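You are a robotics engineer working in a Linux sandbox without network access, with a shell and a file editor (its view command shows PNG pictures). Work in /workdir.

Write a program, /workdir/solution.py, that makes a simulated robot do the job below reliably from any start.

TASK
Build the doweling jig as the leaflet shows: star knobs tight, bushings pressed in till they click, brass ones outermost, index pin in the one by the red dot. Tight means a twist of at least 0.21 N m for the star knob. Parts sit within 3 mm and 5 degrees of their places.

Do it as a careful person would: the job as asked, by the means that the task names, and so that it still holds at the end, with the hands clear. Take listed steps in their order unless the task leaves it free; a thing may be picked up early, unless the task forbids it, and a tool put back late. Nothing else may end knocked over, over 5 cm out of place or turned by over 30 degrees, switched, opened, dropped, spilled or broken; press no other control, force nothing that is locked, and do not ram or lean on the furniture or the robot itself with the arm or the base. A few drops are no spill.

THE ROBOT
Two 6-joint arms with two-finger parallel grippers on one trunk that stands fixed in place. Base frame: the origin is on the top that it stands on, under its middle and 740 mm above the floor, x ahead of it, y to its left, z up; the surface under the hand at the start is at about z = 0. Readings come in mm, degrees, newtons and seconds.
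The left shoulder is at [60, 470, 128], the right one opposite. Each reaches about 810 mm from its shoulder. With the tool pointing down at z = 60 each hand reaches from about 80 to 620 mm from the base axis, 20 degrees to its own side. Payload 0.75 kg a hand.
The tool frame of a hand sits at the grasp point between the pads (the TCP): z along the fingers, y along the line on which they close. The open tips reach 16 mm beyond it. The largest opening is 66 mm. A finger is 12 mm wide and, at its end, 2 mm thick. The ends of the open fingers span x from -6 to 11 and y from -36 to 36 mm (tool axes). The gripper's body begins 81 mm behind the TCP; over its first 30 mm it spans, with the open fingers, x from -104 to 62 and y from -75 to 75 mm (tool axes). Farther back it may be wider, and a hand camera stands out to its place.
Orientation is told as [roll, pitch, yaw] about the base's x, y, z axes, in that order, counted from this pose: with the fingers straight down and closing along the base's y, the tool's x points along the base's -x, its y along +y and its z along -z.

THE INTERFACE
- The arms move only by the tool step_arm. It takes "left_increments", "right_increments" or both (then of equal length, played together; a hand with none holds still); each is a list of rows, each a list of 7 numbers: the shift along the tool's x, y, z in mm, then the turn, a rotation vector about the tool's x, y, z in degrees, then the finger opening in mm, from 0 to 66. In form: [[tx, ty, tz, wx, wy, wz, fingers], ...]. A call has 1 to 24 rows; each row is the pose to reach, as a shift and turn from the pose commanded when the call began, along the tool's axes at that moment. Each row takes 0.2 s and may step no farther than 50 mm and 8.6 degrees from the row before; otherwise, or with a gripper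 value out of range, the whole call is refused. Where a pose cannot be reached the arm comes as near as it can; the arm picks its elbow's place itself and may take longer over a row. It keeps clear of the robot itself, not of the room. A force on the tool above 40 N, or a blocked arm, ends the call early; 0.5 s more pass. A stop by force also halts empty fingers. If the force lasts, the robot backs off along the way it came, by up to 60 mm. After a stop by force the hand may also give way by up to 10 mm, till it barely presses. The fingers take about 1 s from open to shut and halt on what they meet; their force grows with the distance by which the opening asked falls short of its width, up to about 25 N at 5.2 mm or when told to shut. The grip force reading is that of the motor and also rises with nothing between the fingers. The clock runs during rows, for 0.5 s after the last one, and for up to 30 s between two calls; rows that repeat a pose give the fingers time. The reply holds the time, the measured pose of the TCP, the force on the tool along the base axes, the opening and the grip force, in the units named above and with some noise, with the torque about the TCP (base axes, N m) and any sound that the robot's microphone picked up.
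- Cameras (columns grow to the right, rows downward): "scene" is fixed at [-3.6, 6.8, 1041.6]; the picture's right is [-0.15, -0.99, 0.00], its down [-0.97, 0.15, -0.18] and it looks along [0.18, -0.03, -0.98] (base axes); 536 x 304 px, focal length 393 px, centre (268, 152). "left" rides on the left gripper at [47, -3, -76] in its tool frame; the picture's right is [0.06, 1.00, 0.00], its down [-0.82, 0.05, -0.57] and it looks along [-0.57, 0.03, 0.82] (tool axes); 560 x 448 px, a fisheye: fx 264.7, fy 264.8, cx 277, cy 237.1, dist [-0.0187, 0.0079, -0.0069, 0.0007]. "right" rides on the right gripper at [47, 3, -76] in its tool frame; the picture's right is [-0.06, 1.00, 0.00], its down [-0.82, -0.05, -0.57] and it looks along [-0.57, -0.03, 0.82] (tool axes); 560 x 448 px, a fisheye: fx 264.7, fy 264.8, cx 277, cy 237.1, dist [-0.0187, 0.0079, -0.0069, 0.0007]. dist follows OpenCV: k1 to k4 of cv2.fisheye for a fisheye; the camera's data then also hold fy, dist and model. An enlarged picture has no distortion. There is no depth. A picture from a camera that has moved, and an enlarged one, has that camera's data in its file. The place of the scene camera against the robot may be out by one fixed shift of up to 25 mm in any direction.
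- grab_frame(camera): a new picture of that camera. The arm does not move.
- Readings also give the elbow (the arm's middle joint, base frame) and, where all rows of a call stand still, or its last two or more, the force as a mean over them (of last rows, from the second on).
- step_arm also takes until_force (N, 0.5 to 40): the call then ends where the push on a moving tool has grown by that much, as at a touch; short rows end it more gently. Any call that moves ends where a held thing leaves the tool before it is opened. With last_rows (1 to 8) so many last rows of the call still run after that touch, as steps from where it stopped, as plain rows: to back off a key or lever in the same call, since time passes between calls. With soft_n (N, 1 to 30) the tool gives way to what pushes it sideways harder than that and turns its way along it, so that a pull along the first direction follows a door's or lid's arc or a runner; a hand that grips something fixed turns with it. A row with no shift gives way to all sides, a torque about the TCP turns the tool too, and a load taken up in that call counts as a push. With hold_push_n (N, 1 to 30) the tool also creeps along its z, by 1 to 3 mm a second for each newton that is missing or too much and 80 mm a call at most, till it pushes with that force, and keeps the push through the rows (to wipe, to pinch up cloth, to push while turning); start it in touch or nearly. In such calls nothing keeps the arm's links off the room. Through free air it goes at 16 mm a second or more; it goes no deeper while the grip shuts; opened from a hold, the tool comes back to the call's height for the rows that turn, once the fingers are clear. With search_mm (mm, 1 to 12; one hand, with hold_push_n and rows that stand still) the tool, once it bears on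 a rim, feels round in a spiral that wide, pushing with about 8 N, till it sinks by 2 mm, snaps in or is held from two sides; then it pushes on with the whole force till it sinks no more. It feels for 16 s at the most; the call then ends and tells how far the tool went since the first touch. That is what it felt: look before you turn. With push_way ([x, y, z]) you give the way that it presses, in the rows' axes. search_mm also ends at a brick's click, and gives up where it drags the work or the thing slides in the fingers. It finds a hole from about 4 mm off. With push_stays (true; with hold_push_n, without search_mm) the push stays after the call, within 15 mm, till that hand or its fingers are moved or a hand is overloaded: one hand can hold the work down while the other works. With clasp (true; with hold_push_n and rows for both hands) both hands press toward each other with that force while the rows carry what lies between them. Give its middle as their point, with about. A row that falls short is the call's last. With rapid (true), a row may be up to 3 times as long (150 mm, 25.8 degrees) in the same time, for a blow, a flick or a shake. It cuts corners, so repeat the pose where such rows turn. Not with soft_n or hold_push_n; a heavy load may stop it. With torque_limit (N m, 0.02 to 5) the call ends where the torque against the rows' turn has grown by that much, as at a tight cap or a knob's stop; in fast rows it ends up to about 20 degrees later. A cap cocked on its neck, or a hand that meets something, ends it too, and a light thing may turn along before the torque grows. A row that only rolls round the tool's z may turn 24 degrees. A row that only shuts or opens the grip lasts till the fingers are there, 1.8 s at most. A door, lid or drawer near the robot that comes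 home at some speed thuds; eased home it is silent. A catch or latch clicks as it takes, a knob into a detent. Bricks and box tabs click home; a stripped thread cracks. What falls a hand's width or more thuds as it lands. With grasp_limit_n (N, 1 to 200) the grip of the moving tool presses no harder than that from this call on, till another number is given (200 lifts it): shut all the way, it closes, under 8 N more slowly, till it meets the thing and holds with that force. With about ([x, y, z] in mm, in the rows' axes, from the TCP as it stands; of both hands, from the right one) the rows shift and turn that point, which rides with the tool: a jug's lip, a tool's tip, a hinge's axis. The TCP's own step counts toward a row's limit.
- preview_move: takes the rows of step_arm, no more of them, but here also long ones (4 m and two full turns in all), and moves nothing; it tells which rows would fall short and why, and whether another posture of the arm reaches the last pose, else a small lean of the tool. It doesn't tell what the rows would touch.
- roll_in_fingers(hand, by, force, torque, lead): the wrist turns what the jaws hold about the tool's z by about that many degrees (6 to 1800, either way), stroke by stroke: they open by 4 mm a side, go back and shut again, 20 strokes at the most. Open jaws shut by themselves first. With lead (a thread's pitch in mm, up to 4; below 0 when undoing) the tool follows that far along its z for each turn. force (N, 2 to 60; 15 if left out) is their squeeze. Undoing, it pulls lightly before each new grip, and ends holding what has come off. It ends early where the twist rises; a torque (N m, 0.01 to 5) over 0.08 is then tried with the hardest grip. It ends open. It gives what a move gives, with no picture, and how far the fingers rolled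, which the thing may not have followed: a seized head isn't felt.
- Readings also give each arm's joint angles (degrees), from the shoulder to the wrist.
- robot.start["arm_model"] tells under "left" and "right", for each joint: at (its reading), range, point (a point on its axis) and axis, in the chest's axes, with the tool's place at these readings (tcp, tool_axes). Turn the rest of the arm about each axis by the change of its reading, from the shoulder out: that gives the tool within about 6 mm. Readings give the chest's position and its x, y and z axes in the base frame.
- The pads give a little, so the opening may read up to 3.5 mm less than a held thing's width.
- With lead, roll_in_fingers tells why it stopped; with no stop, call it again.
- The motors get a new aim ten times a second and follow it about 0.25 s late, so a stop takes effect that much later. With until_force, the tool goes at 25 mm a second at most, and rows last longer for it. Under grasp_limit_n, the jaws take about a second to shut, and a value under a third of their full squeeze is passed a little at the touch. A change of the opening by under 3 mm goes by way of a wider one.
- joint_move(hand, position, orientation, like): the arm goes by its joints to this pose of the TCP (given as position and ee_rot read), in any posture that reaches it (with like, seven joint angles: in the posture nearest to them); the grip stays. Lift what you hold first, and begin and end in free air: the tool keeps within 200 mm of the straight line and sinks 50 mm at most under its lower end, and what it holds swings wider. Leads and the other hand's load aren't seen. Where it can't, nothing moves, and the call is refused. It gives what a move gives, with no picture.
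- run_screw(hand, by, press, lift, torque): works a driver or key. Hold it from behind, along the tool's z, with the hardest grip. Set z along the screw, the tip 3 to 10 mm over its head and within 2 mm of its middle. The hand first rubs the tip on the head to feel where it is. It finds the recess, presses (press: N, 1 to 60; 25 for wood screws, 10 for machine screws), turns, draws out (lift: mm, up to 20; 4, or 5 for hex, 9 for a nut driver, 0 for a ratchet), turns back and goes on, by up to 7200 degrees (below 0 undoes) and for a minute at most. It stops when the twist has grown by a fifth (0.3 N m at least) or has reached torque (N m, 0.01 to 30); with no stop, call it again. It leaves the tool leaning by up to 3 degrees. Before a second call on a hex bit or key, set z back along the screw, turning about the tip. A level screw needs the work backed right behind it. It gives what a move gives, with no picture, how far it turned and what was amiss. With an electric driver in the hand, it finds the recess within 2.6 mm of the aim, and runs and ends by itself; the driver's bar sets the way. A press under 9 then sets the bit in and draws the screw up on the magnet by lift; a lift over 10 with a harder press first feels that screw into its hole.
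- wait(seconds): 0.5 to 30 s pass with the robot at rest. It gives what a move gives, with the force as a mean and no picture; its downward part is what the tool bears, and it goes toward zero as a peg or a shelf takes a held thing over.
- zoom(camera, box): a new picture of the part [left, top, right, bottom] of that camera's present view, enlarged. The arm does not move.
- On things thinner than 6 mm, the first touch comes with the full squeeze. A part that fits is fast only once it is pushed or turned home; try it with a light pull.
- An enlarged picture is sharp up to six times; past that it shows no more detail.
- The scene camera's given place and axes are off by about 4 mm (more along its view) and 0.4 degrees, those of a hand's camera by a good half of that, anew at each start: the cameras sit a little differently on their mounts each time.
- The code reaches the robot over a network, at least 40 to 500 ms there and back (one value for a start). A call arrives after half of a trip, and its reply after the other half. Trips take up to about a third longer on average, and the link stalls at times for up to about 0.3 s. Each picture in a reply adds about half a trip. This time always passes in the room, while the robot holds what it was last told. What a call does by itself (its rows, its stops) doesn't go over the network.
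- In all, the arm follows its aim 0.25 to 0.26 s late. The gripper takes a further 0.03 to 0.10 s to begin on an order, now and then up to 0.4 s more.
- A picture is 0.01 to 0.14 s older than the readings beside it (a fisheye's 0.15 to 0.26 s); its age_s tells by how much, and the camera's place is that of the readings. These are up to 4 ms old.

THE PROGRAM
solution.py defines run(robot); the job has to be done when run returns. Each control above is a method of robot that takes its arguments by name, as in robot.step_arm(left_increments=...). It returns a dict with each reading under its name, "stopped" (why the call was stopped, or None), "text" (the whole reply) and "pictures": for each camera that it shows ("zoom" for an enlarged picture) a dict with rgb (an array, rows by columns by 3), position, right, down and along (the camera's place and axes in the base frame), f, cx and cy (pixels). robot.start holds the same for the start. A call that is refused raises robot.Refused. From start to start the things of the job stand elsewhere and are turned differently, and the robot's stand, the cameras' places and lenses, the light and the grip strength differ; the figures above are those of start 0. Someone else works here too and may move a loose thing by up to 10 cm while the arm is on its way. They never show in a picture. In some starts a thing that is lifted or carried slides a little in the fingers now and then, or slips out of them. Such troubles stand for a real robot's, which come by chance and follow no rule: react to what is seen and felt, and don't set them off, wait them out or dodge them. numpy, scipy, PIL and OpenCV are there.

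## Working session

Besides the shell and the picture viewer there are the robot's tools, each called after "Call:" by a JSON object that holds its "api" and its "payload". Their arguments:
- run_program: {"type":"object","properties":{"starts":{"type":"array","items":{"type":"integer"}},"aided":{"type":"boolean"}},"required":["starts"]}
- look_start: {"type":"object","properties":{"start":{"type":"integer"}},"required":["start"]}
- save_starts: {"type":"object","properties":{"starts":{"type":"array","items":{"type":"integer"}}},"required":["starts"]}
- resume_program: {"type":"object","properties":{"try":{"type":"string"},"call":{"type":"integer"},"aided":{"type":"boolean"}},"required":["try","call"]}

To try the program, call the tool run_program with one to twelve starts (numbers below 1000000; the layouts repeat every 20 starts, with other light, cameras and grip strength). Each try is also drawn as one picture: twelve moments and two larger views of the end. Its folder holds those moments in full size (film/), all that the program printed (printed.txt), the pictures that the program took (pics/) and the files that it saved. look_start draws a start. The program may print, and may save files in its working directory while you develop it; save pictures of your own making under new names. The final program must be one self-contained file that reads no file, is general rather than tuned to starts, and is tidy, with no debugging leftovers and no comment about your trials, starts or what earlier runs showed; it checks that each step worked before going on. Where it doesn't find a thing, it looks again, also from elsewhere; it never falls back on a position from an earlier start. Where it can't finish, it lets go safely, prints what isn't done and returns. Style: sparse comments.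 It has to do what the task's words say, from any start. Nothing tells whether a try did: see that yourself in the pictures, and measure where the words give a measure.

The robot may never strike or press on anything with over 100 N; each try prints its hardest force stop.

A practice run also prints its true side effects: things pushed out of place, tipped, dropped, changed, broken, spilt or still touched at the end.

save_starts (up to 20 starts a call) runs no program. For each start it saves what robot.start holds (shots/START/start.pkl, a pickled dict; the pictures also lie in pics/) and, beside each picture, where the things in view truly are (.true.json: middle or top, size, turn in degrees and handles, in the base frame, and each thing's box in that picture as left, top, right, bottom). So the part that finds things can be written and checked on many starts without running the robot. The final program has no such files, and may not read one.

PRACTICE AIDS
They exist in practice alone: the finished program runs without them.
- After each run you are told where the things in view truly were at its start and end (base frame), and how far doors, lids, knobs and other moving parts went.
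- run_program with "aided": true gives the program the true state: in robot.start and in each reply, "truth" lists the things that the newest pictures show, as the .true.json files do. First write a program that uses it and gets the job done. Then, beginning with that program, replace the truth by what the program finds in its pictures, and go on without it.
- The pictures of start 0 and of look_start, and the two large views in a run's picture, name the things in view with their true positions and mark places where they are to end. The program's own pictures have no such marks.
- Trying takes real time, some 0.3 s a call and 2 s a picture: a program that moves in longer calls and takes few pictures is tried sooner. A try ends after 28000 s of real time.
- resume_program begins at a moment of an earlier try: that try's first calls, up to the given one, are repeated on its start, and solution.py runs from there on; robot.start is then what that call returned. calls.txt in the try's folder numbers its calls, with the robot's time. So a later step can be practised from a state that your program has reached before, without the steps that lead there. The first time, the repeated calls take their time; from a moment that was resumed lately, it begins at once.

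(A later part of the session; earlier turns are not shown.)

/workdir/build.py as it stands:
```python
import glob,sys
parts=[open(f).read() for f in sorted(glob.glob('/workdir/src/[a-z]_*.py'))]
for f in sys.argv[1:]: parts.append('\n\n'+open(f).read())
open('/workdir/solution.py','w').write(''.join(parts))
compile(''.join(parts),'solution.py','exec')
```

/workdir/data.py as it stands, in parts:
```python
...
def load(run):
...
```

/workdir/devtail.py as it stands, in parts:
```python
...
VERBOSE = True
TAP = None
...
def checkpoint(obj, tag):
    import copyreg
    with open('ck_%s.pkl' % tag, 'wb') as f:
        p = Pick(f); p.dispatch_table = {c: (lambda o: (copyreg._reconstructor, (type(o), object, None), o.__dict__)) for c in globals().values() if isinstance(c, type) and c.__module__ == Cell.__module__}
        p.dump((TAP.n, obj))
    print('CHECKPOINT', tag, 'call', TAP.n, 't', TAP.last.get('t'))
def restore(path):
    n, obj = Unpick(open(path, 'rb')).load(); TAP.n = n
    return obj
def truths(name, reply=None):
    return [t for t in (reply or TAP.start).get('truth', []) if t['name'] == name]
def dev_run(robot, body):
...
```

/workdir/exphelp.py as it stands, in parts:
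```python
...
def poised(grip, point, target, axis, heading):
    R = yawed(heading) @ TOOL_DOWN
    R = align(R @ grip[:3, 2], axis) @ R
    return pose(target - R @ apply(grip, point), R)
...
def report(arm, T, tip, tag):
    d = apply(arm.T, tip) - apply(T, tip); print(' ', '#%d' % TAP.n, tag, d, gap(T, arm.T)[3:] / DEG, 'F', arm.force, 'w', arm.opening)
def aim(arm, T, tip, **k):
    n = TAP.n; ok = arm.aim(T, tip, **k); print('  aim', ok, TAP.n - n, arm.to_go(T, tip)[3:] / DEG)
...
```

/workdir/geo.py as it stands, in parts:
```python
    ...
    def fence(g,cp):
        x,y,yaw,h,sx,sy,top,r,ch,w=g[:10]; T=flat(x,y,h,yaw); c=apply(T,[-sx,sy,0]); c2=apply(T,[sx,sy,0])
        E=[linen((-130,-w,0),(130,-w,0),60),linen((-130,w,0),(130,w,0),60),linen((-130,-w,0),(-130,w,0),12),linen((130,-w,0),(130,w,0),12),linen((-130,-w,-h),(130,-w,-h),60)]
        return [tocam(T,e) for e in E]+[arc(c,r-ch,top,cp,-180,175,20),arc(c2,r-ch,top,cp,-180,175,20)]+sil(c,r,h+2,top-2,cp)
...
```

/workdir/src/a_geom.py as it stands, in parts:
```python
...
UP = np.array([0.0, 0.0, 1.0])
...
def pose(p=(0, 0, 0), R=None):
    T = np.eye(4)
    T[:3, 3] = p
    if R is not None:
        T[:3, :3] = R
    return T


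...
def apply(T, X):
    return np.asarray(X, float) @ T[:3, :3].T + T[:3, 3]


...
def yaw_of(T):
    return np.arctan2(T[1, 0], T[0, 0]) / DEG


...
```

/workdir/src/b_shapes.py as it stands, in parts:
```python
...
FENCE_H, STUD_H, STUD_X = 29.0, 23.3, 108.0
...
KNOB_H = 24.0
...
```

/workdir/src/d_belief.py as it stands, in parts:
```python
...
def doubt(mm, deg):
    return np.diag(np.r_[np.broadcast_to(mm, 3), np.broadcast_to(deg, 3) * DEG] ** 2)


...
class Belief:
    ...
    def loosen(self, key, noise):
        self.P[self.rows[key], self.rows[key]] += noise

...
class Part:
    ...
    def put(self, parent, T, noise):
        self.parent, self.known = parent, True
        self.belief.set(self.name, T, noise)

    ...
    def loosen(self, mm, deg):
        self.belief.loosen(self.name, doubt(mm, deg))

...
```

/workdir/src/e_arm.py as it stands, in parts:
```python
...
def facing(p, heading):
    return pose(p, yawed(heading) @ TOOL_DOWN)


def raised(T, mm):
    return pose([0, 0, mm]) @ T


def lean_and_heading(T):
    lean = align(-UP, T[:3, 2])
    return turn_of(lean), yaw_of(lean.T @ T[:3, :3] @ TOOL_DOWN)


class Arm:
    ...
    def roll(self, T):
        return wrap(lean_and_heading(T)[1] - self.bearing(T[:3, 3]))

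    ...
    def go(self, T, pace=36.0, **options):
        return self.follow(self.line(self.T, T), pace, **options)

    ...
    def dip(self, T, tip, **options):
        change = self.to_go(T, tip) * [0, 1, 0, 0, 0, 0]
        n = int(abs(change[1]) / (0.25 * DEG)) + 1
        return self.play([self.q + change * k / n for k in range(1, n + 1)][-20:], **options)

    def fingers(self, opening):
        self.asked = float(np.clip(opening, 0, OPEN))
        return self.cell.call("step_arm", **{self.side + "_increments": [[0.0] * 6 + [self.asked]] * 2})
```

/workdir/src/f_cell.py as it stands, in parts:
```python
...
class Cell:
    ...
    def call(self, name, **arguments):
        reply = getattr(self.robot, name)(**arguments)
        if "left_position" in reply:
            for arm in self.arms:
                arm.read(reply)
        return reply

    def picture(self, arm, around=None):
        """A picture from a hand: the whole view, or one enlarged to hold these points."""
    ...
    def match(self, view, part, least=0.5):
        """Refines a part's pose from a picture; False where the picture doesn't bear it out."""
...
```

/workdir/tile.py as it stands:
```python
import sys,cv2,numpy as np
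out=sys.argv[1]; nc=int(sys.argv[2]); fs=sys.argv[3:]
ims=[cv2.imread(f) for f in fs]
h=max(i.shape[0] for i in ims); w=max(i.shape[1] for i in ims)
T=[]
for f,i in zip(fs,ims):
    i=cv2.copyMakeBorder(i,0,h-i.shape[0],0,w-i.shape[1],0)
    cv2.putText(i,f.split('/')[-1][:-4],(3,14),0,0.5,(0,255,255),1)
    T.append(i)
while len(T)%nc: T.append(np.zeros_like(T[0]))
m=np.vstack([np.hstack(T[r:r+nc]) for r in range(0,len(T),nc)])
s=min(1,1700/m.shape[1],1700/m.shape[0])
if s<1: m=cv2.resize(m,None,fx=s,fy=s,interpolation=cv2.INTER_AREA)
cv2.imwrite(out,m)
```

Call:
{"api": "resume_program", "payload": {"try": "007_start12", "call": 98}}

```text
start 12: the program ran to its end; ended at 380 s after 85 calls; force stops 0; side effects: dj knob1 is still touched; picture: runs/009_start12/film.png
truly, at the start (base frame, mm): beech jig fence middle [246.0, 57.0, 26.0], turned -87.0 degrees; drilled jig plate middle [357.0, 307.0, 16.0], turned -86.0 degrees; index pin middle [407.0, -295.0, 24.0], turned 108.0 degrees; thick washer middle [240.0, 305.0, 24.0], turned -90.0 degrees; thick washer middle [240.0, 255.0, 24.0], turned -90.0 degrees; brass drill bushing middle [323.0, -181.0, 35.0], turned -81.0 degrees; steel drill bushing middle [272.0, -189.0, 35.0], turned -81.0 degrees; steel drill bushing middle [294.0, -337.0, 35.0], turned -81.0 degrees; steel drill bushing middle [331.0, -231.0, 35.0], turned -81.0 degrees; steel drill bushing middle [287.0, -288.0, 35.0], turned -81.0 degrees; brass drill bushing middle [279.0, -238.0, 35.0], turned -81.0 degrees; star knob middle [202.0, -248.0, 12.0], turned 129.0 degrees; star knob middle [127.0, -293.0, 12.0], turned 125.0 degrees; bushing block middle [309.0, -259.0, 18.0], turned -81.0 degrees; leaflet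 middle [578.0, 45.0, 133.0], turned -101.0 degrees
truly, at the end (base frame, mm): beech jig fence middle [248.0, -1.0, 26.0], turned 0.0 degrees; drilled jig plate middle [248.0, -12.0, 36.0], turned 0.0 degrees; index pin middle [407.0, -295.0, 24.0], turned 108.0 degrees; thick washer middle [356.0, -2.0, 44.0], turned 178.0 degrees; thick washer middle [140.0, -1.0, 44.0], turned -178.0 degrees; brass drill bushing middle [323.0, -181.0, 35.0], turned -81.0 degrees; steel drill bushing middle [272.0, -189.0, 35.0], turned -81.0 degrees; steel drill bushing middle [294.0, -337.0, 35.0], turned -81.0 degrees; steel drill bushing middle [331.0, -231.0, 35.0], turned -81.0 degrees; steel drill bushing middle [287.0, -288.0, 35.0], turned -81.0 degrees; brass drill bushing middle [279.0, -238.0, 35.0], turned -81.0 degrees; star knob middle [356.0, -2.0, 63.0], turned -114.0 degrees; star knob middle [127.0, -293.0, 12.0], turned 125.0 degrees; leaflet middle [578.0, 45.0, 133.0], turned -101.0 degrees; bushing block middle [309.0, -259.0, 18.0], turned -81.0 degrees; small primed panel middle [320.0, 750.0, 78.0], turned -90.0 degrees
0 ok  q0.60 n240 s0 [-0.   -0.03 -0.01]
  #174 match plate ok  q1.00 n27 s1 [-0.18  0.04  0.04]
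  #174 match fence BAD none [0. 0. 0.]
  aim True 2 [-0.08  0.04 -0.02]
  #176 hover [0.08 0.85 2.86] [-0.02 -0.31  0.02] F [-1.9 -3.7  0.1] w 28.6
CHECKPOINT knob_over call 176 t 275.1
  #177 dip [-0.27  0.35 -3.31] [-0.09  0.29  0.11] F [-0.8 -0.8  6.5] w 28.6
  #178 match star knob0 ok  q0.57 n240 s0 [0.09 0.05 0.05]
  #179 down [-0.17  0.7  -3.02] [-0.04  0.04  0.1 ] F [11.9 18.4  3.8] w 28.6
CHECKPOINT knob_on call 179 t 278.6
  #180 roll_in_fingers: fingers rolled: 221.0
strokes: 6
t: 344.6
left_position: [280.1, 333.8, 170.4]
left_ee_rot: [1.1, 0.0, -1.5]
left_contact_force: [-1.2, 0.6, -0.3]
left_mean force: [-0.28, -0.13, -0.03]
left_moment: [-0.02, -0.04, 0.02]
left_gripper_width: 33.8
left_grip_force: 0.0
left_joint angles: [32.4, -17.3, 0.0, 119.3, -0.9, 78.6, 31.1]
left_elbow: [33.0, 487.0, 432.2]
right_position: [360.5, 10.9, 59.5]
right_ee_rot: [-0.1, 6.0, -104.7]
right_contact_force: [0.2, -3.4, 3.7]
right_mean force: [0.63, -2.14, 3.86]
right_moment: [0.04, 0.06, -0.03]
right_gripper_width: 65.7
right_grip_force: 0.1
right_joint angles: [57.3, 43.8, 0.0, 54.8, 2.0, 75.6, 161.6]
right_elbow: [195.0, -259.0, 303.0]
chest position: [-0.1, 0.0, 128.0]
chest axes: [[1.0, 0.0, 0.0], [0.0, 1.0, 0.0], [0.0, 0.0, 1.0]]
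fingers rolled: 221.0
strokes: 6
  #180 rolled [ 10.8    3.13 -17.98] [ -1.26  -0.9  164.17] F [ 0.2 -3.4  3.7] w 65.7
  #182 roll_in_fingers STOP: the arm has no room for the strokes
  #182 roll_in_fingers: fingers rolled: 49.0
strokes: 4
stopped: the arm has no room for the strokes
t: 380.1
left_position: [280.3, 333.9, 170.4]
left_ee_rot: [1.1, 0.0, -1.5]
left_contact_force: [1.1, -0.9, 0.3]
left_moment: [-0.03, 0.01, 0.02]
left_gripper_width: 33.8
left_grip_force: 0.1
left_joint angles: [32.4, -17.3, 0.0, 119.3, -0.9, 78.6, 31.0]
left_elbow: [33.0, 487.0, 432.2]
right_position: [348.9, 18.5, 60.5]
right_ee_rot: [1.0, 5.7, -91.7]
right_contact_force: [5.3, 7.6, 3.0]
right_moment: [-0.34, 0.17, 0.02]
right_gripper_width: 26.1
right_grip_force: 18.5
right_joint angles: [58.7, 44.1, 0.0, 54.2, 2.1, 76.3, 150.0]
right_elbow: [191.0, -255.0, 302.1]
chest position: [-0.1, 0.0, 128.0]
chest axes: [[1.0, 0.0, 0.0], [0.0, 1.0, 0.0], [0.0, 0.0, 1.0]]
fingers rolled: 49.0
strokes: 4
stopped: the arm has no room for the strokes
  #182 rolled [ -0.57  10.52 -16.82] [ -0.82  -0.88 151.25] F [5.3 7.6 3. ] w 26.1
calls 183 sim 380 s real 310 s cpu 4 s
```

```bash
cd /workdir; head -92 runs/009_start12/printed.txt | cut -c1-150; cd runs/009_start12; ls fit* | tr '\n' ' '; ls pics/*.png | tail -3
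```

```text
  #101 match thick washer0 ok  q0.83 n214 s0 [-0.24  0.32 -0.01]
  aim True 1 [0.04 0.16 0.04]
  #104 grasp [-0.1  -0.25  0.06] [ 0.38 -0.16  0.14] F [ 2.  -0.3  2.7] w 34.0
  #105 match thick washer0 ok  q0.74 n265 s1 [ 0.09  0.02 -0.04]
  #106 shut [-0.34  0.06 -0.32] [0.24 0.16 0.15] F [-1.8  1.6  3.9] w 22.9
  #107 match thick washer0 ok  q0.69 n214 s0 [ 0.22 -0.11 -0.06]
  grip [ 0.55 -0.2   0.25] [  0.26  -0.24 -59.85]
  #110 match thick washer0 ok  q0.68 n214 s0 [ 0.02  0.04 -0.09]
  grip [ 0.56 -0.16  0.16] [  0.47   0.34 -59.85] 22.9
  #113 match plate ok  q0.98 n205 s3 [ 0.24 -0.64  0.51]
  #113 match fence ok  q1.00 n63 s1 [-0.09  0.21 -0.04]
  #115 match thick washer0 ok  q0.82 n189 s2 [-0.    0.03  0.17]
  #115 match plate ok  q1.00 n148 s3 [ 0.01 -0.05  0.29]
  #115 match fence ok  q1.00 n17 s1 [-0.13 -0.07  0.04]
  aim False 5 [-0.01 -0.51  0.08]
  #120 hover [-1.12  1.61 -0.55] [ 0.43 -1.01  0.08] F [-0.8 -0.6 -3.3] w 22.9
  #121 dip [-0.58  1.21 -1.25] [ 0.24 -1.02  0.08] F [-1.5  3.3  3.6] w 22.9
  #122 match thick washer0 ok  q0.81 n217 s0 [-0.01  0.04  0.07]
  #123 down [-0.53  2.79 -7.19] [-0.09  0.09  0.28] F [ 0.5 -0.1  3.6] w 22.9
  #126 match thick washer0 ok  q0.89 n134 s8 [-0.31  1.26  0.36]
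  #130 match thick washer1 ok  q0.83 n211 s0 [-0.2   0.18 -0.15]
  aim True 2 [ 0.04 -0.12 -0.16]
  #134 grasp [0.8  0.01 1.31] [ 0.58 -0.03 -0.14] F [-0.1  0.2  4.3] w 33.8
  #135 match thick washer1 ok  q0.78 n261 s1 [ 0.06  0.17 -0.23]
  #136 shut [0.08 0.33 0.17] [ 0.31  0.23 -0.14] F [-2.9  3.5  1.5] w 22.9
  #137 match thick washer1 ok  q0.74 n212 s0 [ 0.06  0.12 -0.12]
  grip [-0.04 -0.22 -0.31] [  0.8   -0.22 -60.14]
  #140 match thick washer1 ok  q0.67 n216 s0 [ 0.   -0.01 -0.11]
  grip [-0.04 -0.23 -0.42] [  0.52   0.09 -60.14] 22.9
  #143 match plate ok  q0.94 n189 s4 [-0.03  0.29  0.5 ]
  #143 match fence ok  q1.00 n63 s3 [ 0.28  0.03 -0.12]
  #145 match thick washer1 ok  q0.82 n187 s1 [-0.    0.05  0.11]
  #145 match plate ok  q1.00 n144 s1 [ 0.03 -0.    0.25]
  #145 match fence BAD none [0. 0. 0.]
  aim True 2 [ 0.04  0.01 -0.11]
  #147 hover [ 0.31 -0.48  3.71] [-0.36 -0.99 -0.1 ] F [-0.3  1.5  2.3] w 22.9
  #148 dip [ 0.5  -1.37 -0.58] [-0.36 -0.89 -0.11] F [-0.5 -0.8  6.5] w 22.9
  #149 match thick washer1 ok  q0.80 n215 s0 [-0.01  0.01  0.01]
  #150 down [ 0.54 -1.29 -0.86] [-0.17 -1.05 -0.11] F [ 1.1 -7.  12.3] w 22.9
  #153 match thick washer1 ok  q0.95 n115 s3 [-0.42 -0.26  0.74]
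CHECKPOINT washers call 155 t 243.8
  #158 match star knob0 ok  q0.51 n303 s7 [ 0.61  0.36 -1.6 ]
  aim True 3 [-0.04  0.06 -0.31]
  #163 grasp [0.33 0.89 0.03] [-0.54 -0.18  0.22] F [-0.7 -2.3  2.6] w 46.1
  #164 match star knob0 ok  q0.55 n334 s2 [-0.47  0.08  0.22]
  #165 shut [ 0.41  0.19 -0.65] [-0.09 -0.08  0.38] F [ 0.5 -0.3  2.7] w 28.6
  #166 match star knob0 ok  q0.53 n239 s1 [ 0.25 -0.04  0.26]
  grip [-0.26 -0.05  0.91] [ -0.12   0.43 120.17]
  #169 match star knob0 ok  q0.62 n240 s0 [ 0.04  0.03 -0.06]
  grip [-0.21 -0.06  0.85] [ -0.15   0.61 120.12] 28.6
  #172 match plate ok  q0.99 n143 s2 [-0.6   0.61  0.01]
  #172 match fence BAD none [0. 0. 0.]
  #174 match star knob0 ok  q0.60 n240 s0 [-0.   -0.03 -0.01]
  #174 match plate ok  q1.00 n27 s1 [-0.18  0.04  0.04]
  #174 match fence BAD none [0. 0. 0.]
  aim True 2 [-0.08  0.04 -0.02]
  #176 hover [0.08 0.85 2.86] [-0.02 -0.31  0.02] F [-1.9 -3.7  0.1] w 28.6
CHECKPOINT knob_over call 176 t 275.1
  #177 dip [-0.27  0.35 -3.31] [-0.09  0.29  0.11] F [-0.8 -0.8  6.5] w 28.6
  #178 match star knob0 ok  q0.57 n240 s0 [0.09 0.05 0.05]
  #179 down [-0.17  0.7  -3.02] [-0.04  0.04  0.1 ] F [11.9 18.4  3.8] w 28.6
CHECKPOINT knob_on call 179 t 278.6
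  #180 roll_in_fingers: fingers rolled: 221.0
strokes: 6
t: 344.6
left_position: [280.1, 333.8, 170.4]
left_ee_rot: [1.1, 0.0, -1.5]
left_contact_force: [-1.2, 0.6, -0.3]
left_mean force: [-0.28, -0.13, -0.03]
left_moment: [-0.02, -0.04, 0.02]
left_gripper_width: 33.8
left_grip_force: 0.0
left_joint angles: [32.4, -17.3, 0.0, 119.3, -0.9, 78.6, 31.1]
left_elbow: [33.0, 487.0, 432.2]
right_position: [360.5, 10.9, 59.5]
right_ee_rot: [-0.1, 6.0, -104.7]
right_contact_force: [0.2, -3.4, 3.7]
right_mean force: [0.63, -2.14, 3.86]
right_moment: [0.04, 0.06, -0.03]
right_gripper_width: 65.7
right_grip_force: 0.1
right_joint angles: [57.3, 43.8, 0.0, 54.8, 2.0, 75.6, 161.6]
right_elbow: [195.0, -259.0, 303.0]
chest position: [-0.1, 0.0, 128.0]
chest axes: [[1.0, 0.0, 0.0], [0.0, 1.0, 0.0], [0.0, 0.0, 1.0]]
fingers rolled: 221.0
strokes: 6
  #180 rolled [ 10.8    3.13 -17.98] [ -1.26  -0.9  164.17] F [ 0.2 -3.4  3.7] w 65.7
  #182 roll_in_fingers STOP: the arm has no room for the strokes
  #182 roll_in_fingers: fingers rolled: 49.0
strokes: 4
stopped: the arm has no room for the strokes
fit0101.jpg fit0105.jpg fit0107.jpg fit0110.jpg fit0113.jpg fit0115.jpg fit0122.jpg fit0126.jpg fit0130.jpg fit0135.jpg fit0137.jpg fit0140.jpg fit0143.jpg fit0145.jpg fit0149.jpg fit0153.jpg fit0158.jpg fit0164.jpg fit0166.jpg fit0169.jpg fit0172.jpg fit0174.jpg fit0178.jpg pics/210_zoom.png
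pics/214_right.png
pics/217_right.png
```

```bash
cd /workdir/runs/009_start12; python ../../tile.py ../../view/a.png 4 fit0105.jpg fit0110.jpg fit0115.jpg fit0145.jpg fit0149.jpg fit0153.jpg fit0158.jpg fit0166.jpg fit0174.jpg fit0178.jpg pics/214_right.png pics/217_right.png; cat calls.txt | tail -12
```

```text
172 269.3 s grab_frame
173 271.4 s step_arm
174 271.5 s zoom
175 273.4 s step_arm
176 275.1 s step_arm
177 276.6 s step_arm
178 276.9 s zoom
179 278.6 s step_arm
180 344.6 s roll_in_fingers
181 344.8 s grab_frame
182 380.1 s roll_in_fingers
183 380.3 s grab_frame
```

View /workdir/view/a.png

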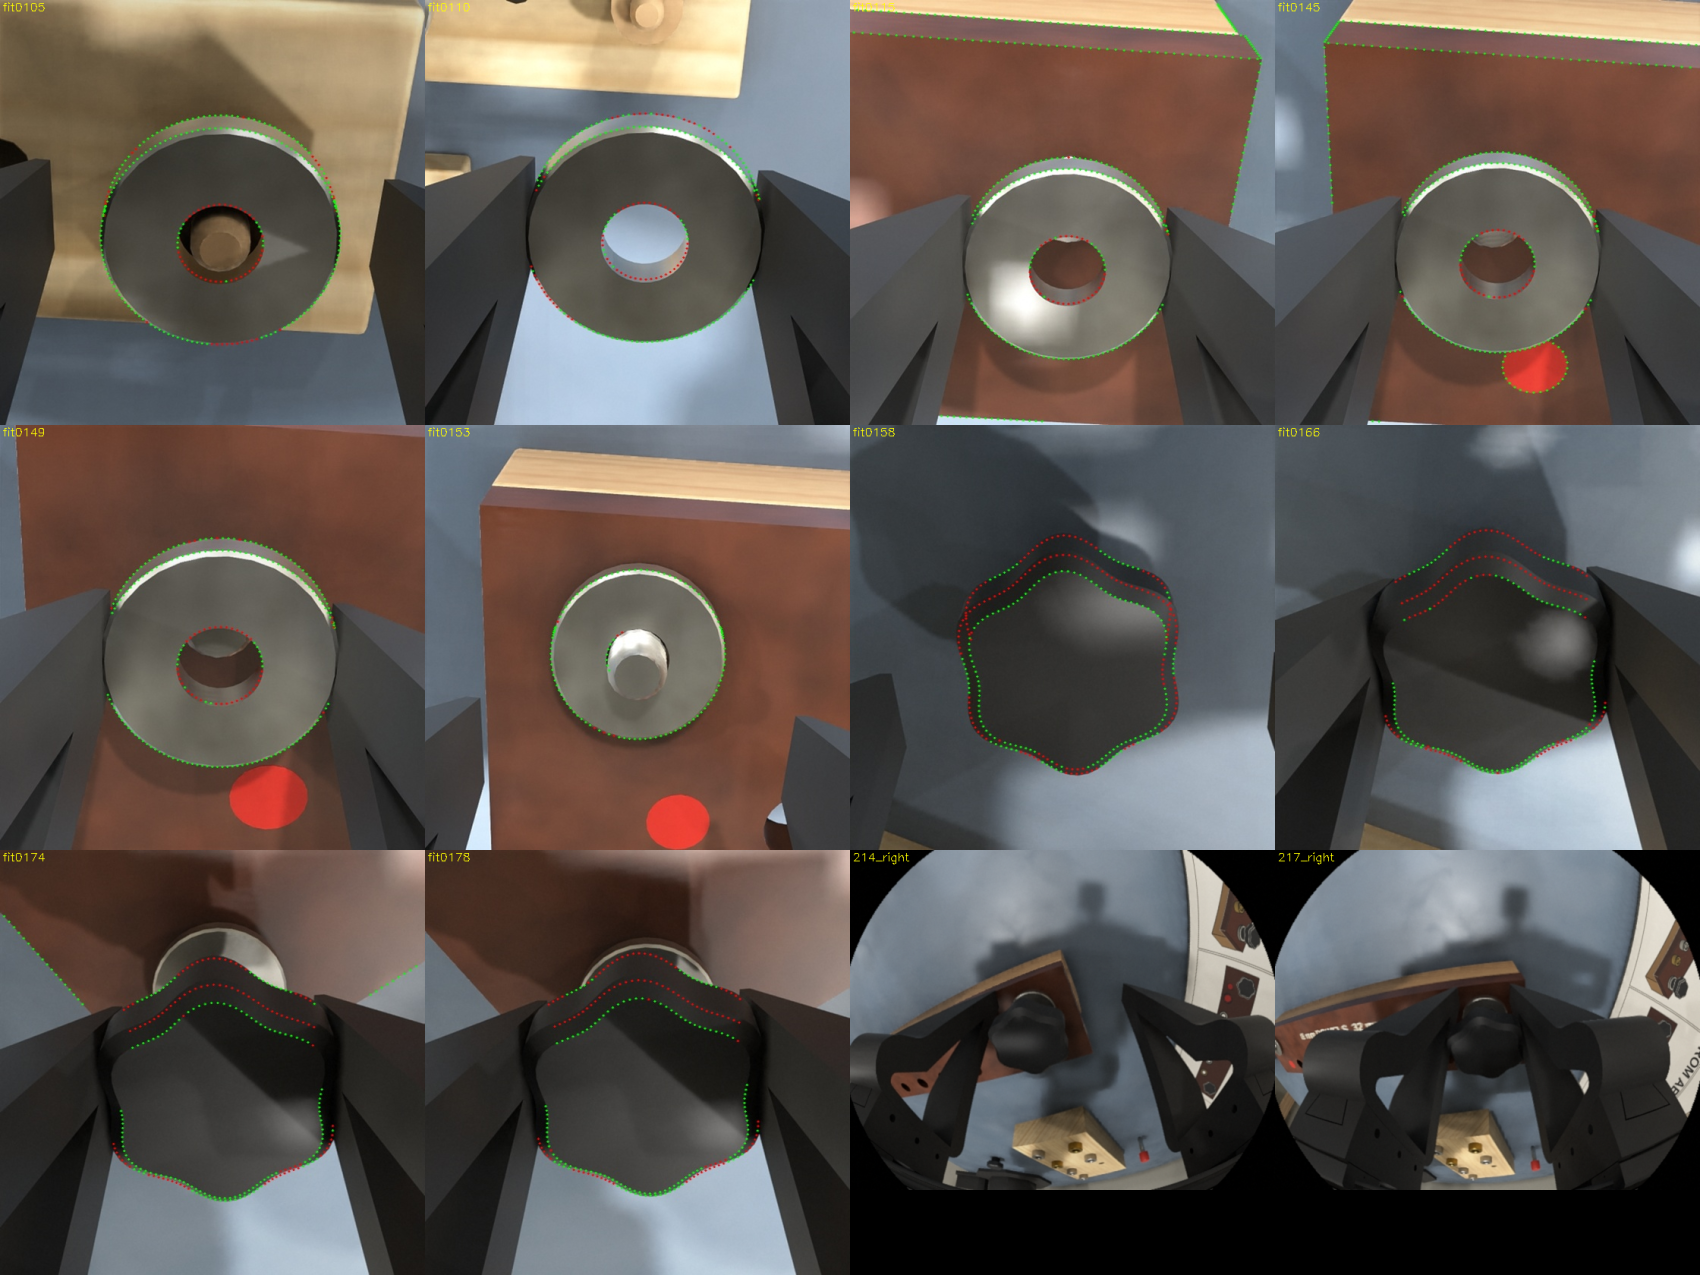

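```bash
cd /workdir; cat > exp4.py <<'E'
def spin(c, arm, deg, rate=24, **k):
    n = int(np.ceil(abs(deg) / rate)); rows = [[0, 0, 0, 0, 0, float(deg * i / n), arm.asked] for i in range(1, n + 1)]
    r = c.call('step_arm', **{arm.side + '_increments': rows + rows[-1:]}, **k)
    print('  #%d spin' % TAP.n, round(deg), 'roll %.1f' % arm.roll(arm.T), arm.T[:3, 3], 'F', arm.force, 'M', r[arm.side + '_moment'], 'w', arm.opening, 't', r['t'])
    return r
def body(robot):
    global VERBOSE
    c = restore('/workdir/runs/009_start12/ck_knob_over.pkl'); L, R = c.left, c.right; k = c.knobs[0]; x = STUD_X
    stud = lambda: c.fence.T @ pose([x, 0, STUD_H])
    goal = lambda h=0: raised(poised(k.local, [0, 0, -KNOB_H], stud()[:3, 3], UP, 58), h); tip = lambda: apply(k.local, [0, 0, -KNOB_H])
    R.dip(goal(-3), tip(), touching=True); report(R, goal(), tip(), 'dip')
    for i in range(8):
        r = spin(c, R, R.roll(R.T) + 160, torque_limit=0.3)
        R.fingers(46); R.held = None; k.put(c.fence, pose([x, 0, STUD_H + KNOB_H - 3]), doubt([.3, .3, 2], [1, 1, 10]))
        c.fence.loosen([2, 2, 0], [0, 0, 3])
        v = c.picture(R); c.match(v, c.plate); print('jig', c.fence.T[:3, 3], yaw_of(c.fence.T))
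        print([(t['name'][:6], t['centre'], t['yaw']) for t in truths('star knob', TAP.last) + truths('beech jig fence', TAP.last)])
        if r['stopped']: break
        spin(c, R, R.roll(R.T) - 160)
        T = facing(stud()[:3, 3] + [0, 0, 21 - i], lean_and_heading(R.T)[1])
        R.go(T); R.aim(T, np.array([0, 0, 5.])); report(R, T, [0, 0, 0], 'regrip')
        R.fingers(0)
        checkpoint(c, 'stroke%d' % i)
def run(robot): dev_run(robot, body)
E
python build.py devtail.py exphelp.py exp4.py
```

```text
(no output)
```

Call:
{"api": "resume_program", "payload": {"try": "009_start12", "call": 176, "aided": true}}

```text
start 12: the program ran to its end; ended at 379 s after 58 calls; force stops 0; side effects: none; picture: runs/010_start12/film.png
truly, at the start (base frame, mm): beech jig fence middle [246.0, 57.0, 26.0], turned -87.0 degrees; drilled jig plate middle [357.0, 307.0, 16.0], turned -86.0 degrees; index pin middle [407.0, -295.0, 24.0], turned 108.0 degrees; thick washer middle [240.0, 305.0, 24.0], turned -90.0 degrees; thick washer middle [240.0, 255.0, 24.0], turned -90.0 degrees; brass drill bushing middle [323.0, -181.0, 35.0], turned -81.0 degrees; steel drill bushing middle [272.0, -189.0, 35.0], turned -81.0 degrees; steel drill bushing middle [294.0, -337.0, 35.0], turned -81.0 degrees; steel drill bushing middle [331.0, -231.0, 35.0], turned -81.0 degrees; steel drill bushing middle [287.0, -288.0, 35.0], turned -81.0 degrees; brass drill bushing middle [279.0, -238.0, 35.0], turned -81.0 degrees; star knob middle [202.0, -248.0, 12.0], turned 129.0 degrees; star knob middle [127.0, -293.0, 12.0], turned 125.0 degrees; bushing block middle [309.0, -259.0, 18.0], turned -81.0 degrees; leaflet middle [578.0, 45.0, 133.0],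 turned -101.0 degrees
truly, at the end (base frame, mm): beech jig fence middle [248.0, 10.0, 26.0], turned -5.0 degrees; drilled jig plate middle [247.0, -1.0, 36.0], turned -5.0 degrees; index pin middle [407.0, -295.0, 24.0], turned 108.0 degrees; thick washer middle [356.0, 1.0, 44.0], turned 175.0 degrees; thick washer middle [140.0, 18.0, 44.0], turned 178.0 degrees; brass drill bushing middle [323.0, -181.0, 35.0], turned -81.0 degrees; steel drill bushing middle [272.0, -189.0, 35.0], turned -81.0 degrees; steel drill bushing middle [294.0, -337.0, 35.0], turned -81.0 degrees; steel drill bushing middle [331.0, -231.0, 35.0], turned -81.0 degrees; steel drill bushing middle [287.0, -288.0, 35.0], turned -81.0 degrees; brass drill bushing middle [279.0, -238.0, 35.0], turned -81.0 degrees; star knob middle [356.0, 1.0, 58.0], turned -141.0 degrees; star knob middle [127.0, -293.0, 12.0], turned 125.0 degrees; leaflet middle [578.0, 45.0, 133.0], turned -101.0 degrees; bushing block middle [309.0, -259.0, 18.0], turned -81.0 degrees; small primed panel middle [320.0, 750.0, 78.0], turned -90.0 degrees
59.7 [359.17   2.72  85.68] F [ 3.7  5.9 -1.2] M [0.03, -0.04, -0.02] w 45.7 t 304.1
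  #198 regrip [-0.41 -2.84 -6.08] [-0.78 -0.57 -0.69] F [ -9.9 -16.5  -2. ] w 45.7
CHECKPOINT stroke1 call 199 t 315.1
  #200 spin 321 roll -159.7 [359.48  -0.84  66.04] F [ -8.3 -13.3   0.1] M [0.24, 0.05, 0.06] w 31.0 t 318.8
  #202 match plate ok  q0.95 n156 s0 [-0.04  0.49  0.2 ]
jig [251.56   1.16  29.08] 0.16823785429443622
[('star k', [360.0, 0.0, 61.0], 84.0), ('star k', [127.0, -293.0, 12.0], 125.0), ('beech ', [252.0, 0.0, 26.0], 0.0)]
  #203 spin -320 roll 159.7 [360.55   0.29  65.55] F [6.8 9.8 2.6] M [-0.25, 0.28, -0.01] w 46.1 t 324.2
  #209 regrip [-0.29  2.03  6.37] [-0.28  0.78 -0.54] F [11.2 20.   1.9] w 46.1
CHECKPOINT stroke2 call 210 t 335.1
  #211 spin 320 roll -159.5 [358.99   1.67  76.89] F [ 0.9 -0.2 -0.4] M [0.19, 0.12, 0.07] w 30.4 t 338.8
  #213 match plate ok  q0.94 n159 s0 [-1.07  0.44 -0.04]
jig [250.5    1.58  29.08] 0.26345524976800916
[('star k', [358.0, 1.0, 60.0], 120.0), ('star k', [127.0, -293.0, 12.0], 125.0), ('beech ', [250.0, 1.0, 26.0], 0.0)]
  #214 spin -320 roll 159.7 [358.63   3.17  78.86] F [ 8.1 12.6  0.5] M [-0.2, 0.29, -0.02] w 45.5 t 344.1
  #219 regrip [-0.37 -1.31 -6.84] [-0.82 -0.39 -2.  ] F [-0.2 -0.3 -0.2] w 45.5
CHECKPOINT stroke3 call 220 t 353.6
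  #221 spin 322 roll -159.6 [357.92  -0.17  61.49] F [ 8.5 12.9  6.2] M [-0.22, 0.45, 0.04] w 28.3 t 357.2
  #223 match plate ok  q0.94 n153 s0 [-0.7   0.31  0.07]
jig [249.83   1.88  29.09] 0.22181365978955547
[('star k', [358.0, 1.0, 59.0], 161.0), ('star k', [127.0, -293.0, 12.0], 125.0), ('beech ', [250.0, 1.0, 26.0], 0.0)]
  #224 spin -320 roll 160.0 [356.77  -0.19  61.85] F [-10.2 -16.6  -2. ] M [0.22, -0.24, 0.01] w 46.3 t 362.6
  #230 regrip [-0.08  0.8  -0.02] [-0.03  0.74 -2.2 ] F [ 8.1 11.4 -1.9] w 46.3
CHECKPOINT stroke4 call 231 t 373.5
  #232 step_arm STOP: stopped in row 15 (right hand): the torque grew by the amount asked; the commanded pose is now the measured one
  #232 step_arm: stopped in row 15 (right hand): the torque grew by the amount asked; the commanded pose is now the measured one
  #232 spin 322 roll -141.5 [356.34   0.76  70.32] F [-7.1 -9.9 -0.6] M [0.34, -0.37, -0.02] w 32.9 t 377.2
  #234 match plate ok  q1.00 n172 s21 [-2.67  8.87  0.21]
jig [247.98  10.41  29.1 ] -4.557713406483926
[('star k', [356.0, 1.0, 58.0], -141.0), ('star k', [127.0, -293.0, 12.0], 125.0), ('beech ', [248.0, 10.0, 26.0], -5.0)]
calls 234 sim 378 s real 116 s cpu 2 s
```

```bash
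cd /workdir; head -24 runs/010_start12/printed.txt | cut -c1-170; python - <<'E'
import pickle
L=pickle.load(open('/workdir/runs/010_start12/log.pkl','rb'))
for i,(n,k,e) in enumerate(L):
    if 'right_position' in e: print(i+176,e['right_position'],e['right_ee_rot'],e['right_joint angles'],e['right_moment'])
print([t for t in L[-1][2]['truth'] if 'knob' in t['name']])
E
```

```text
  #177 dip [ 0.17  0.99 -3.13] [-0.01  0.08  0.12] F [2.  3.1 7.4] w 28.6
  #178 spin 160 roll -159.6 [357.92  -0.67  71.41] F [ -6.5 -11.1   1.2] M [0.35, -0.26, 0.01] w 28.6 t 278.9
  #180 match plate ok  q0.94 n153 s1 [-0.61  1.31  0.05]
jig [249.35  -0.23  29.08] 0.6195226058848275
[('star k', [357.0, 0.0, 63.0], -12.0), ('star k', [127.0, -293.0, 12.0], 125.0), ('beech ', [249.0, -1.0, 26.0], 0.0)]
  #181 spin -320 roll 159.7 [357.79  -0.85  66.45] F [5.7 8.  2.9] M [-0.3, 0.18, -0.03] w 45.5 t 284.2
  #187 regrip [ 0.83  0.76 10.96] [-0.07  0.85 -0.13] F [ 1.8  2.7 -2.2] w 45.5
CHECKPOINT stroke0 call 188 t 295.1
  #189 spin 320 roll -159.3 [361.54   1.31  84.59] F [ 4.4  5.5 -0.9] M [0.13, -0.12, 0.05] w 28.8 t 298.8
  #191 match plate ok  q0.94 n152 s2 [2.23 0.95 0.04]
jig [251.62   0.68  29.08] 0.08708528135792107
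[('star k', [360.0, 0.0, 62.0], 44.0), ('star k', [127.0, -293.0, 12.0], 125.0), ('beech ', [252.0, 0.0, 26.0], 0.0)]
  #192 spin -320 roll 159.7 [359.17   2.72  85.68] F [ 3.7  5.9 -1.2] M [0.03, -0.04, -0.02] w 45.7 t 304.1
  #198 regrip [-0.41 -2.84 -6.08] [-0.78 -0.57 -0.69] F [ -9.9 -16.5  -2. ] w 45.7
CHECKPOINT stroke1 call 199 t 315.1
  #200 spin 321 roll -159.7 [359.48  -0.84  66.04] F [ -8.3 -13.3   0.1] M [0.24, 0.05, 0.06] w 31.0 t 318.8
  #202 match plate ok  q0.95 n156 s0 [-0.04  0.49  0.2 ]
jig [251.56   1.16  29.08] 0.16823785429443622
[('star k', [360.0, 0.0, 61.0], 84.0), ('star k', [127.0, -293.0, 12.0], 125.0), ('beech ', [252.0, 0.0, 26.0], 0.0)]
  #203 spin -320 roll 159.7 [360.55   0.29  65.55] F [6.8 9.8 2.6] M [-0.25, 0.28, -0.01] w 46.1 t 324.2
  #209 regrip [-0.29  2.03  6.37] [-0.28  0.78 -0.54] F [11.2 20.   1.9] w 46.1
CHECKPOINT stroke2 call 210 t 335.1
  #211 spin 320 roll -159.5 [358.99   1.67  76.89] F [ 0.9 -0.2 -0.4] M [0.19, 0.12, 0.07] w 30.4 t 338.8
  #213 match plate ok  q0.94 n159 s0 [-1.07  0.44 -0.04]
176 [349.4, 10.0, 81.5] [2.5, -4.9, 59.4] [58.0, 42.1, 0.0, 53.7, 2.7, 79.4, -2.0] [-0.15, 0.08, -0.03]
177 [349.7, 10.2, 74.0] [2.6, -4.4, 59.4] [57.9, 42.9, 0.0, 53.7, 2.8, 79.1, -2.0] [-0.47, 0.14, 0.08]
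178 [349.5, 9.5, 73.2] [-1.0, 4.7, -100.4] [57.9, 43.0, 0.0, 53.7, 2.7, 79.2, 157.8] [0.35, -0.26, 0.01]
179 [348.7, 9.0, 68.9] [-1.2, 4.2, -100.7] [57.9, 43.4, 0.0, 53.7, 2.8, 79.4, 158.1] [-0.28, 0.07, 0.02]
181 [349.4, 9.4, 68.1] [-3.7, 2.6, -141.2] [57.9, 43.4, 0.0, 53.8, 2.7, 79.0, -161.5] [-0.3, 0.18, -0.03]
182 [348.7, 12.5, 79.4] [-3.7, 3.6, -141.1] [58.3, 42.8, 0.0, 52.7, 2.3, 79.8, -161.1] [0.21, 0.02, 0.0]
183 [349.4, 13.6, 83.3] [-3.9, 4.2, -141.1] [58.3, 42.5, 0.0, 52.7, 2.3, 79.6, -161.1] [0.35, -0.02, -0.06]
184 [349.5, 13.5, 83.8] [-3.8, 4.3, -141.1] [58.3, 42.5, 0.0, 52.6, 2.2, 79.6, -161.1] [0.09, 0.05, -0.02]
185 [349.7, 13.0, 84.0] [-3.7, 4.3, -141.1] [58.3, 42.3, 0.0, 52.8, 2.1, 79.6, -161.0] [0.03, 0.01, -0.01]
186 [348.8, 11.7, 85.2] [-3.5, 3.8, -141.0] [58.3, 42.3, 0.0, 52.7, 2.1, 80.2, -161.1] [0.3, -0.13, -0.02]
187 [349.5, 11.9, 86.0] [-3.5, 4.1, -141.0] [58.3, 42.2, 0.0, 52.6, 1.9, 80.1, -161.0] [-0.24, 0.3, 0.03]
188 [350.3, 11.5, 86.2] [-3.4, 4.2, -141.2] [58.3, 42.2, 0.0, 52.6, 1.8, 80.1, -160.9] [-0.1, 0.16, 0.02]
189 [352.9, 11.5, 86.6] [0.2, 5.8, -100.2] [58.0, 42.1, 0.0, 52.7, 2.0, 79.7, 157.8] [0.13, -0.12, 0.05]
190 [351.6, 12.2, 86.7] [0.1, 5.8, -100.7] [58.1, 42.1, 0.0, 52.7, 2.1, 79.7, 158.5] [-0.33, 0.07, 0.06]
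192 [350.5, 12.9, 87.7] [-3.7, 4.6, -141.1] [58.3, 42.0, 0.0, 52.7, 2.0, 79.7, -161.1] [0.03, -0.04, -0.02]
193 [350.2, 10.3, 73.7] [-3.2, 3.1, -140.4] [58.1, 43.3, 0.0, 53.0, 2.1, 79.7, -161.9] [-0.16, -0.01, 0.03]
194 [349.6, 9.8, 71.8] [-3.3, 2.7, -140.4] [58.1, 43.4, 0.0, 53.1, 2.2, 79.8, -161.9] [-0.13, 0.23, 0.0]
195 [350.4, 10.2, 71.1] [-3.3, 2.9, -140.4] [58.1, 43.5, 0.0, 53.1, 2.2, 79.6, -162.0] [-0.19, 0.29, -0.04]
196 [351.2, 9.4, 69.2] [-3.0, 3.0, -140.4] [58.1, 43.6, 0.0, 53.3, 1.9, 79.3, -162.0] [-0.28, 0.16, -0.01]
197 [350.7, 9.0, 69.0] [-3.0, 2.8, -140.4] [58.1, 43.6, 0.0, 53.3, 1.9, 79.5, -162.0] [-0.3, 0.18, 0.0]
198 [350.8, 8.2, 67.6] [-2.8, 2.7, -140.4] [58.1, 43.6, 0.0, 53.6, 1.9, 79.3, -162.0] [-0.13, -0.12, 0.02]
199 [350.9, 9.8, 68.1] [-3.2, 2.9, -140.4] [58.1, 43.6, 0.0, 53.4, 2.1, 79.1, -162.0] [-0.45, 0.17, -0.01]
200 [351.1, 9.4, 67.7] [-0.8, 4.3, -100.7] [57.9, 43.6, 0.0, 53.5, 2.3, 79.1, 158.2] [0.24, 0.05, 0.06]
201 [351.7, 9.2, 67.8] [-0.6, 4.2, -100.9] [57.9, 43.7, 0.0, 53.4, 2.2, 79.2, 158.4] [0.3, -0.09, -0.04]
203 [352.2, 10.5, 67.3] [-3.4, 3.1, -141.4] [57.9, 43.8, 0.0, 53.3, 2.2, 78.9, -161.2] [-0.25, 0.28, -0.01]
204 [348.3, 10.8, 72.7] [-3.2, 2.6, -140.9] [58.3, 43.6, 0.0, 52.7, 2.2, 80.2, -161.2] [0.35, -0.1, -0.02]
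205 [351.3, 10.0, 75.5] [-2.5, 3.4, -140.9] [58.3, 43.3, 0.0, 52.6, 1.2, 80.1, -161.1] [-0.13, 0.2, -0.02]
206 [353.0, 13.0, 76.9] [-2.8, 4.2, -140.7] [58.3, 43.3, 0.0, 52.4, 1.3, 79.3, -161.4] [-0.34, 0.06, 0.01]
207 [351.4, 12.0, 77.4] [-2.9, 3.8, -140.7] [58.3, 43.2, 0.0, 52.5, 1.5, 79.8, -161.3] [-0.08, -0.1, 0.0]
208 [351.4, 11.2, 77.9] [-2.7, 3.7, -140.7] [58.3, 43.1, 0.0, 52.5, 1.4, 79.9, -161.3] [0.24, -0.3, 0.02]
209 [350.7, 13.7, 79.4] [-3.3, 4.0, -140.8] [58.4, 43.1, 0.0, 52.2, 1.8, 79.7, -161.3] [-0.33, 0.11, 0.0]
210 [351.4, 12.9, 78.7] [-3.4, 3.9, -140.9] [58.2, 43.0, 0.0, 52.5, 1.9, 79.5, -161.3] [0.09, -0.19, 0.03]
211 [350.4, 11.9, 78.7] [-0.1, 5.0, -100.2] [58.2, 42.9, 0.0, 52.7, 2.0, 79.8, 158.1] [0.19, 0.12, 0.07]
212 [350.1, 13.2, 79.0] [0.0, 5.2, -100.7] [58.3, 43.0, 0.0, 52.6, 1.9, 79.5, 158.7] [-0.19, 0.28, 0.0]
214 [350.0, 13.4, 80.7] [-3.5, 4.1, -141.0] [58.4, 42.9, 0.0, 52.5, 1.9, 79.7, -161.1] [-0.2, 0.29, -0.02]
215 [348.6, 12.1, 70.1] [-3.4, 3.2, -140.3] [58.3, 43.5, 0.0, 53.3, 2.3, 79.1, -161.9] [-0.33, 0.07, -0.02]
216 [349.1, 10.4, 65.1] [-2.8, 2.7, -140.1] [58.3, 43.9, 0.0, 53.4, 1.8, 79.2, -162.0] [-0.11, 0.23, 0.02]
217 [349.5, 10.5, 65.2] [-2.7, 2.8, -139.8] [58.3, 44.0, 0.0, 53.3, 1.7, 79.2, -162.3] [-0.32, 0.15, 0.02]
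218 [350.2, 11.4, 65.4] [-2.8, 3.0, -139.3] [58.3, 44.0, 0.0, 53.2, 1.7, 79.0, -162.7] [-0.3, 0.15, -0.01]
219 [349.7, 11.0, 64.8] [-2.7, 2.9, -139.0] [58.3, 44.1, 0.0, 53.2, 1.7, 79.1, -163.0] [0.2, -0.29, 0.03]
220 [349.5, 10.5, 64.1] [-2.7, 2.8, -139.1] [58.3, 44.1, 0.0, 53.3, 1.7, 79.1, -162.9] [0.1, -0.23, -0.01]
221 [349.5, 10.1, 62.9] [-0.8, 3.6, -100.4] [58.1, 44.4, 0.0, 53.1, 2.1, 79.5, 158.1] [-0.22, 0.45, 0.04]
222 [348.5, 10.7, 62.4] [-0.7, 3.6, -100.9] [58.3, 44.3, 0.0, 53.1, 2.0, 79.3, 158.8] [-0.14, 0.24, 0.03]
224 [348.3, 10.1, 63.2] [-2.8, 2.1, -140.7] [58.3, 44.3, 0.0, 53.1, 2.0, 79.6, -161.4] [0.22, -0.24, 0.01]
225 [349.5, 13.9, 69.9] [-3.4, 3.6, -140.1] [58.3, 43.6, 0.0, 53.1, 2.2, 78.7, -162.0] [-0.42, 0.08, 0.04]
226 [349.9, 13.1, 70.2] [-3.2, 3.7, -139.8] [58.4, 43.4, 0.0, 53.4, 1.9, 78.6, -162.3] [0.11, 0.05, 0.0]
227 [349.9, 12.7, 70.0] [-3.1, 3.8, -139.5] [58.4, 43.3, 0.0, 53.7, 1.8, 78.4, -162.6] [-0.12, 0.08, 0.01]
228 [350.0, 12.1, 70.0] [-3.0, 3.9, -139.1] [58.4, 43.2, 0.0, 53.9, 1.7, 78.3, -163.0] [0.12, -0.25, 0.02]
229 [349.6, 12.9, 70.5] [-3.2, 4.0, -138.9] [58.4, 43.2, 0.0, 53.8, 1.9, 78.2, -163.2] [-0.34, 0.05, 0.05]
230 [349.3, 13.3, 71.0] [-3.4, 4.1, -138.6] [58.4, 43.1, 0.0, 53.9, 2.1, 78.1, -163.6] [0.28, -0.09, 0.01]
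231 [349.1, 12.0, 71.5] [-3.2, 3.7, -138.6] [58.4, 43.1, 0.0, 53.8, 2.0, 78.6, -163.5] [-0.36, 0.32, 0.01]
232 [347.8, 11.0, 72.0] [1.1, 4.6, -82.0] [58.3, 42.9, 0.0, 54.1, 2.2, 78.8, 139.9] [0.34, -0.37, -0.02]
233 [348.5, 10.6, 71.8] [1.1, 4.5, -82.0] [58.3, 42.9, 0.0, 54.0, 2.1, 78.8, 139.9] [0.2, 0.02, -0.02]
[{'name': 'star knob', 'centre': [356.0, 1.0, 58.0], 'size': [30.0, 34.0, 24.0], 'yaw': -141.0, 'tilt': 0, 'foot_top_z': [46.0, 70.0]}, {'name': 'star knob', 'centre': [127.0, -293.0, 12.0], 'size': [30.0, 34.0, 24.0], 'yaw': 125.0, 'tilt': 0, 'foot_top_z': [0.0, 24.0]}]
```

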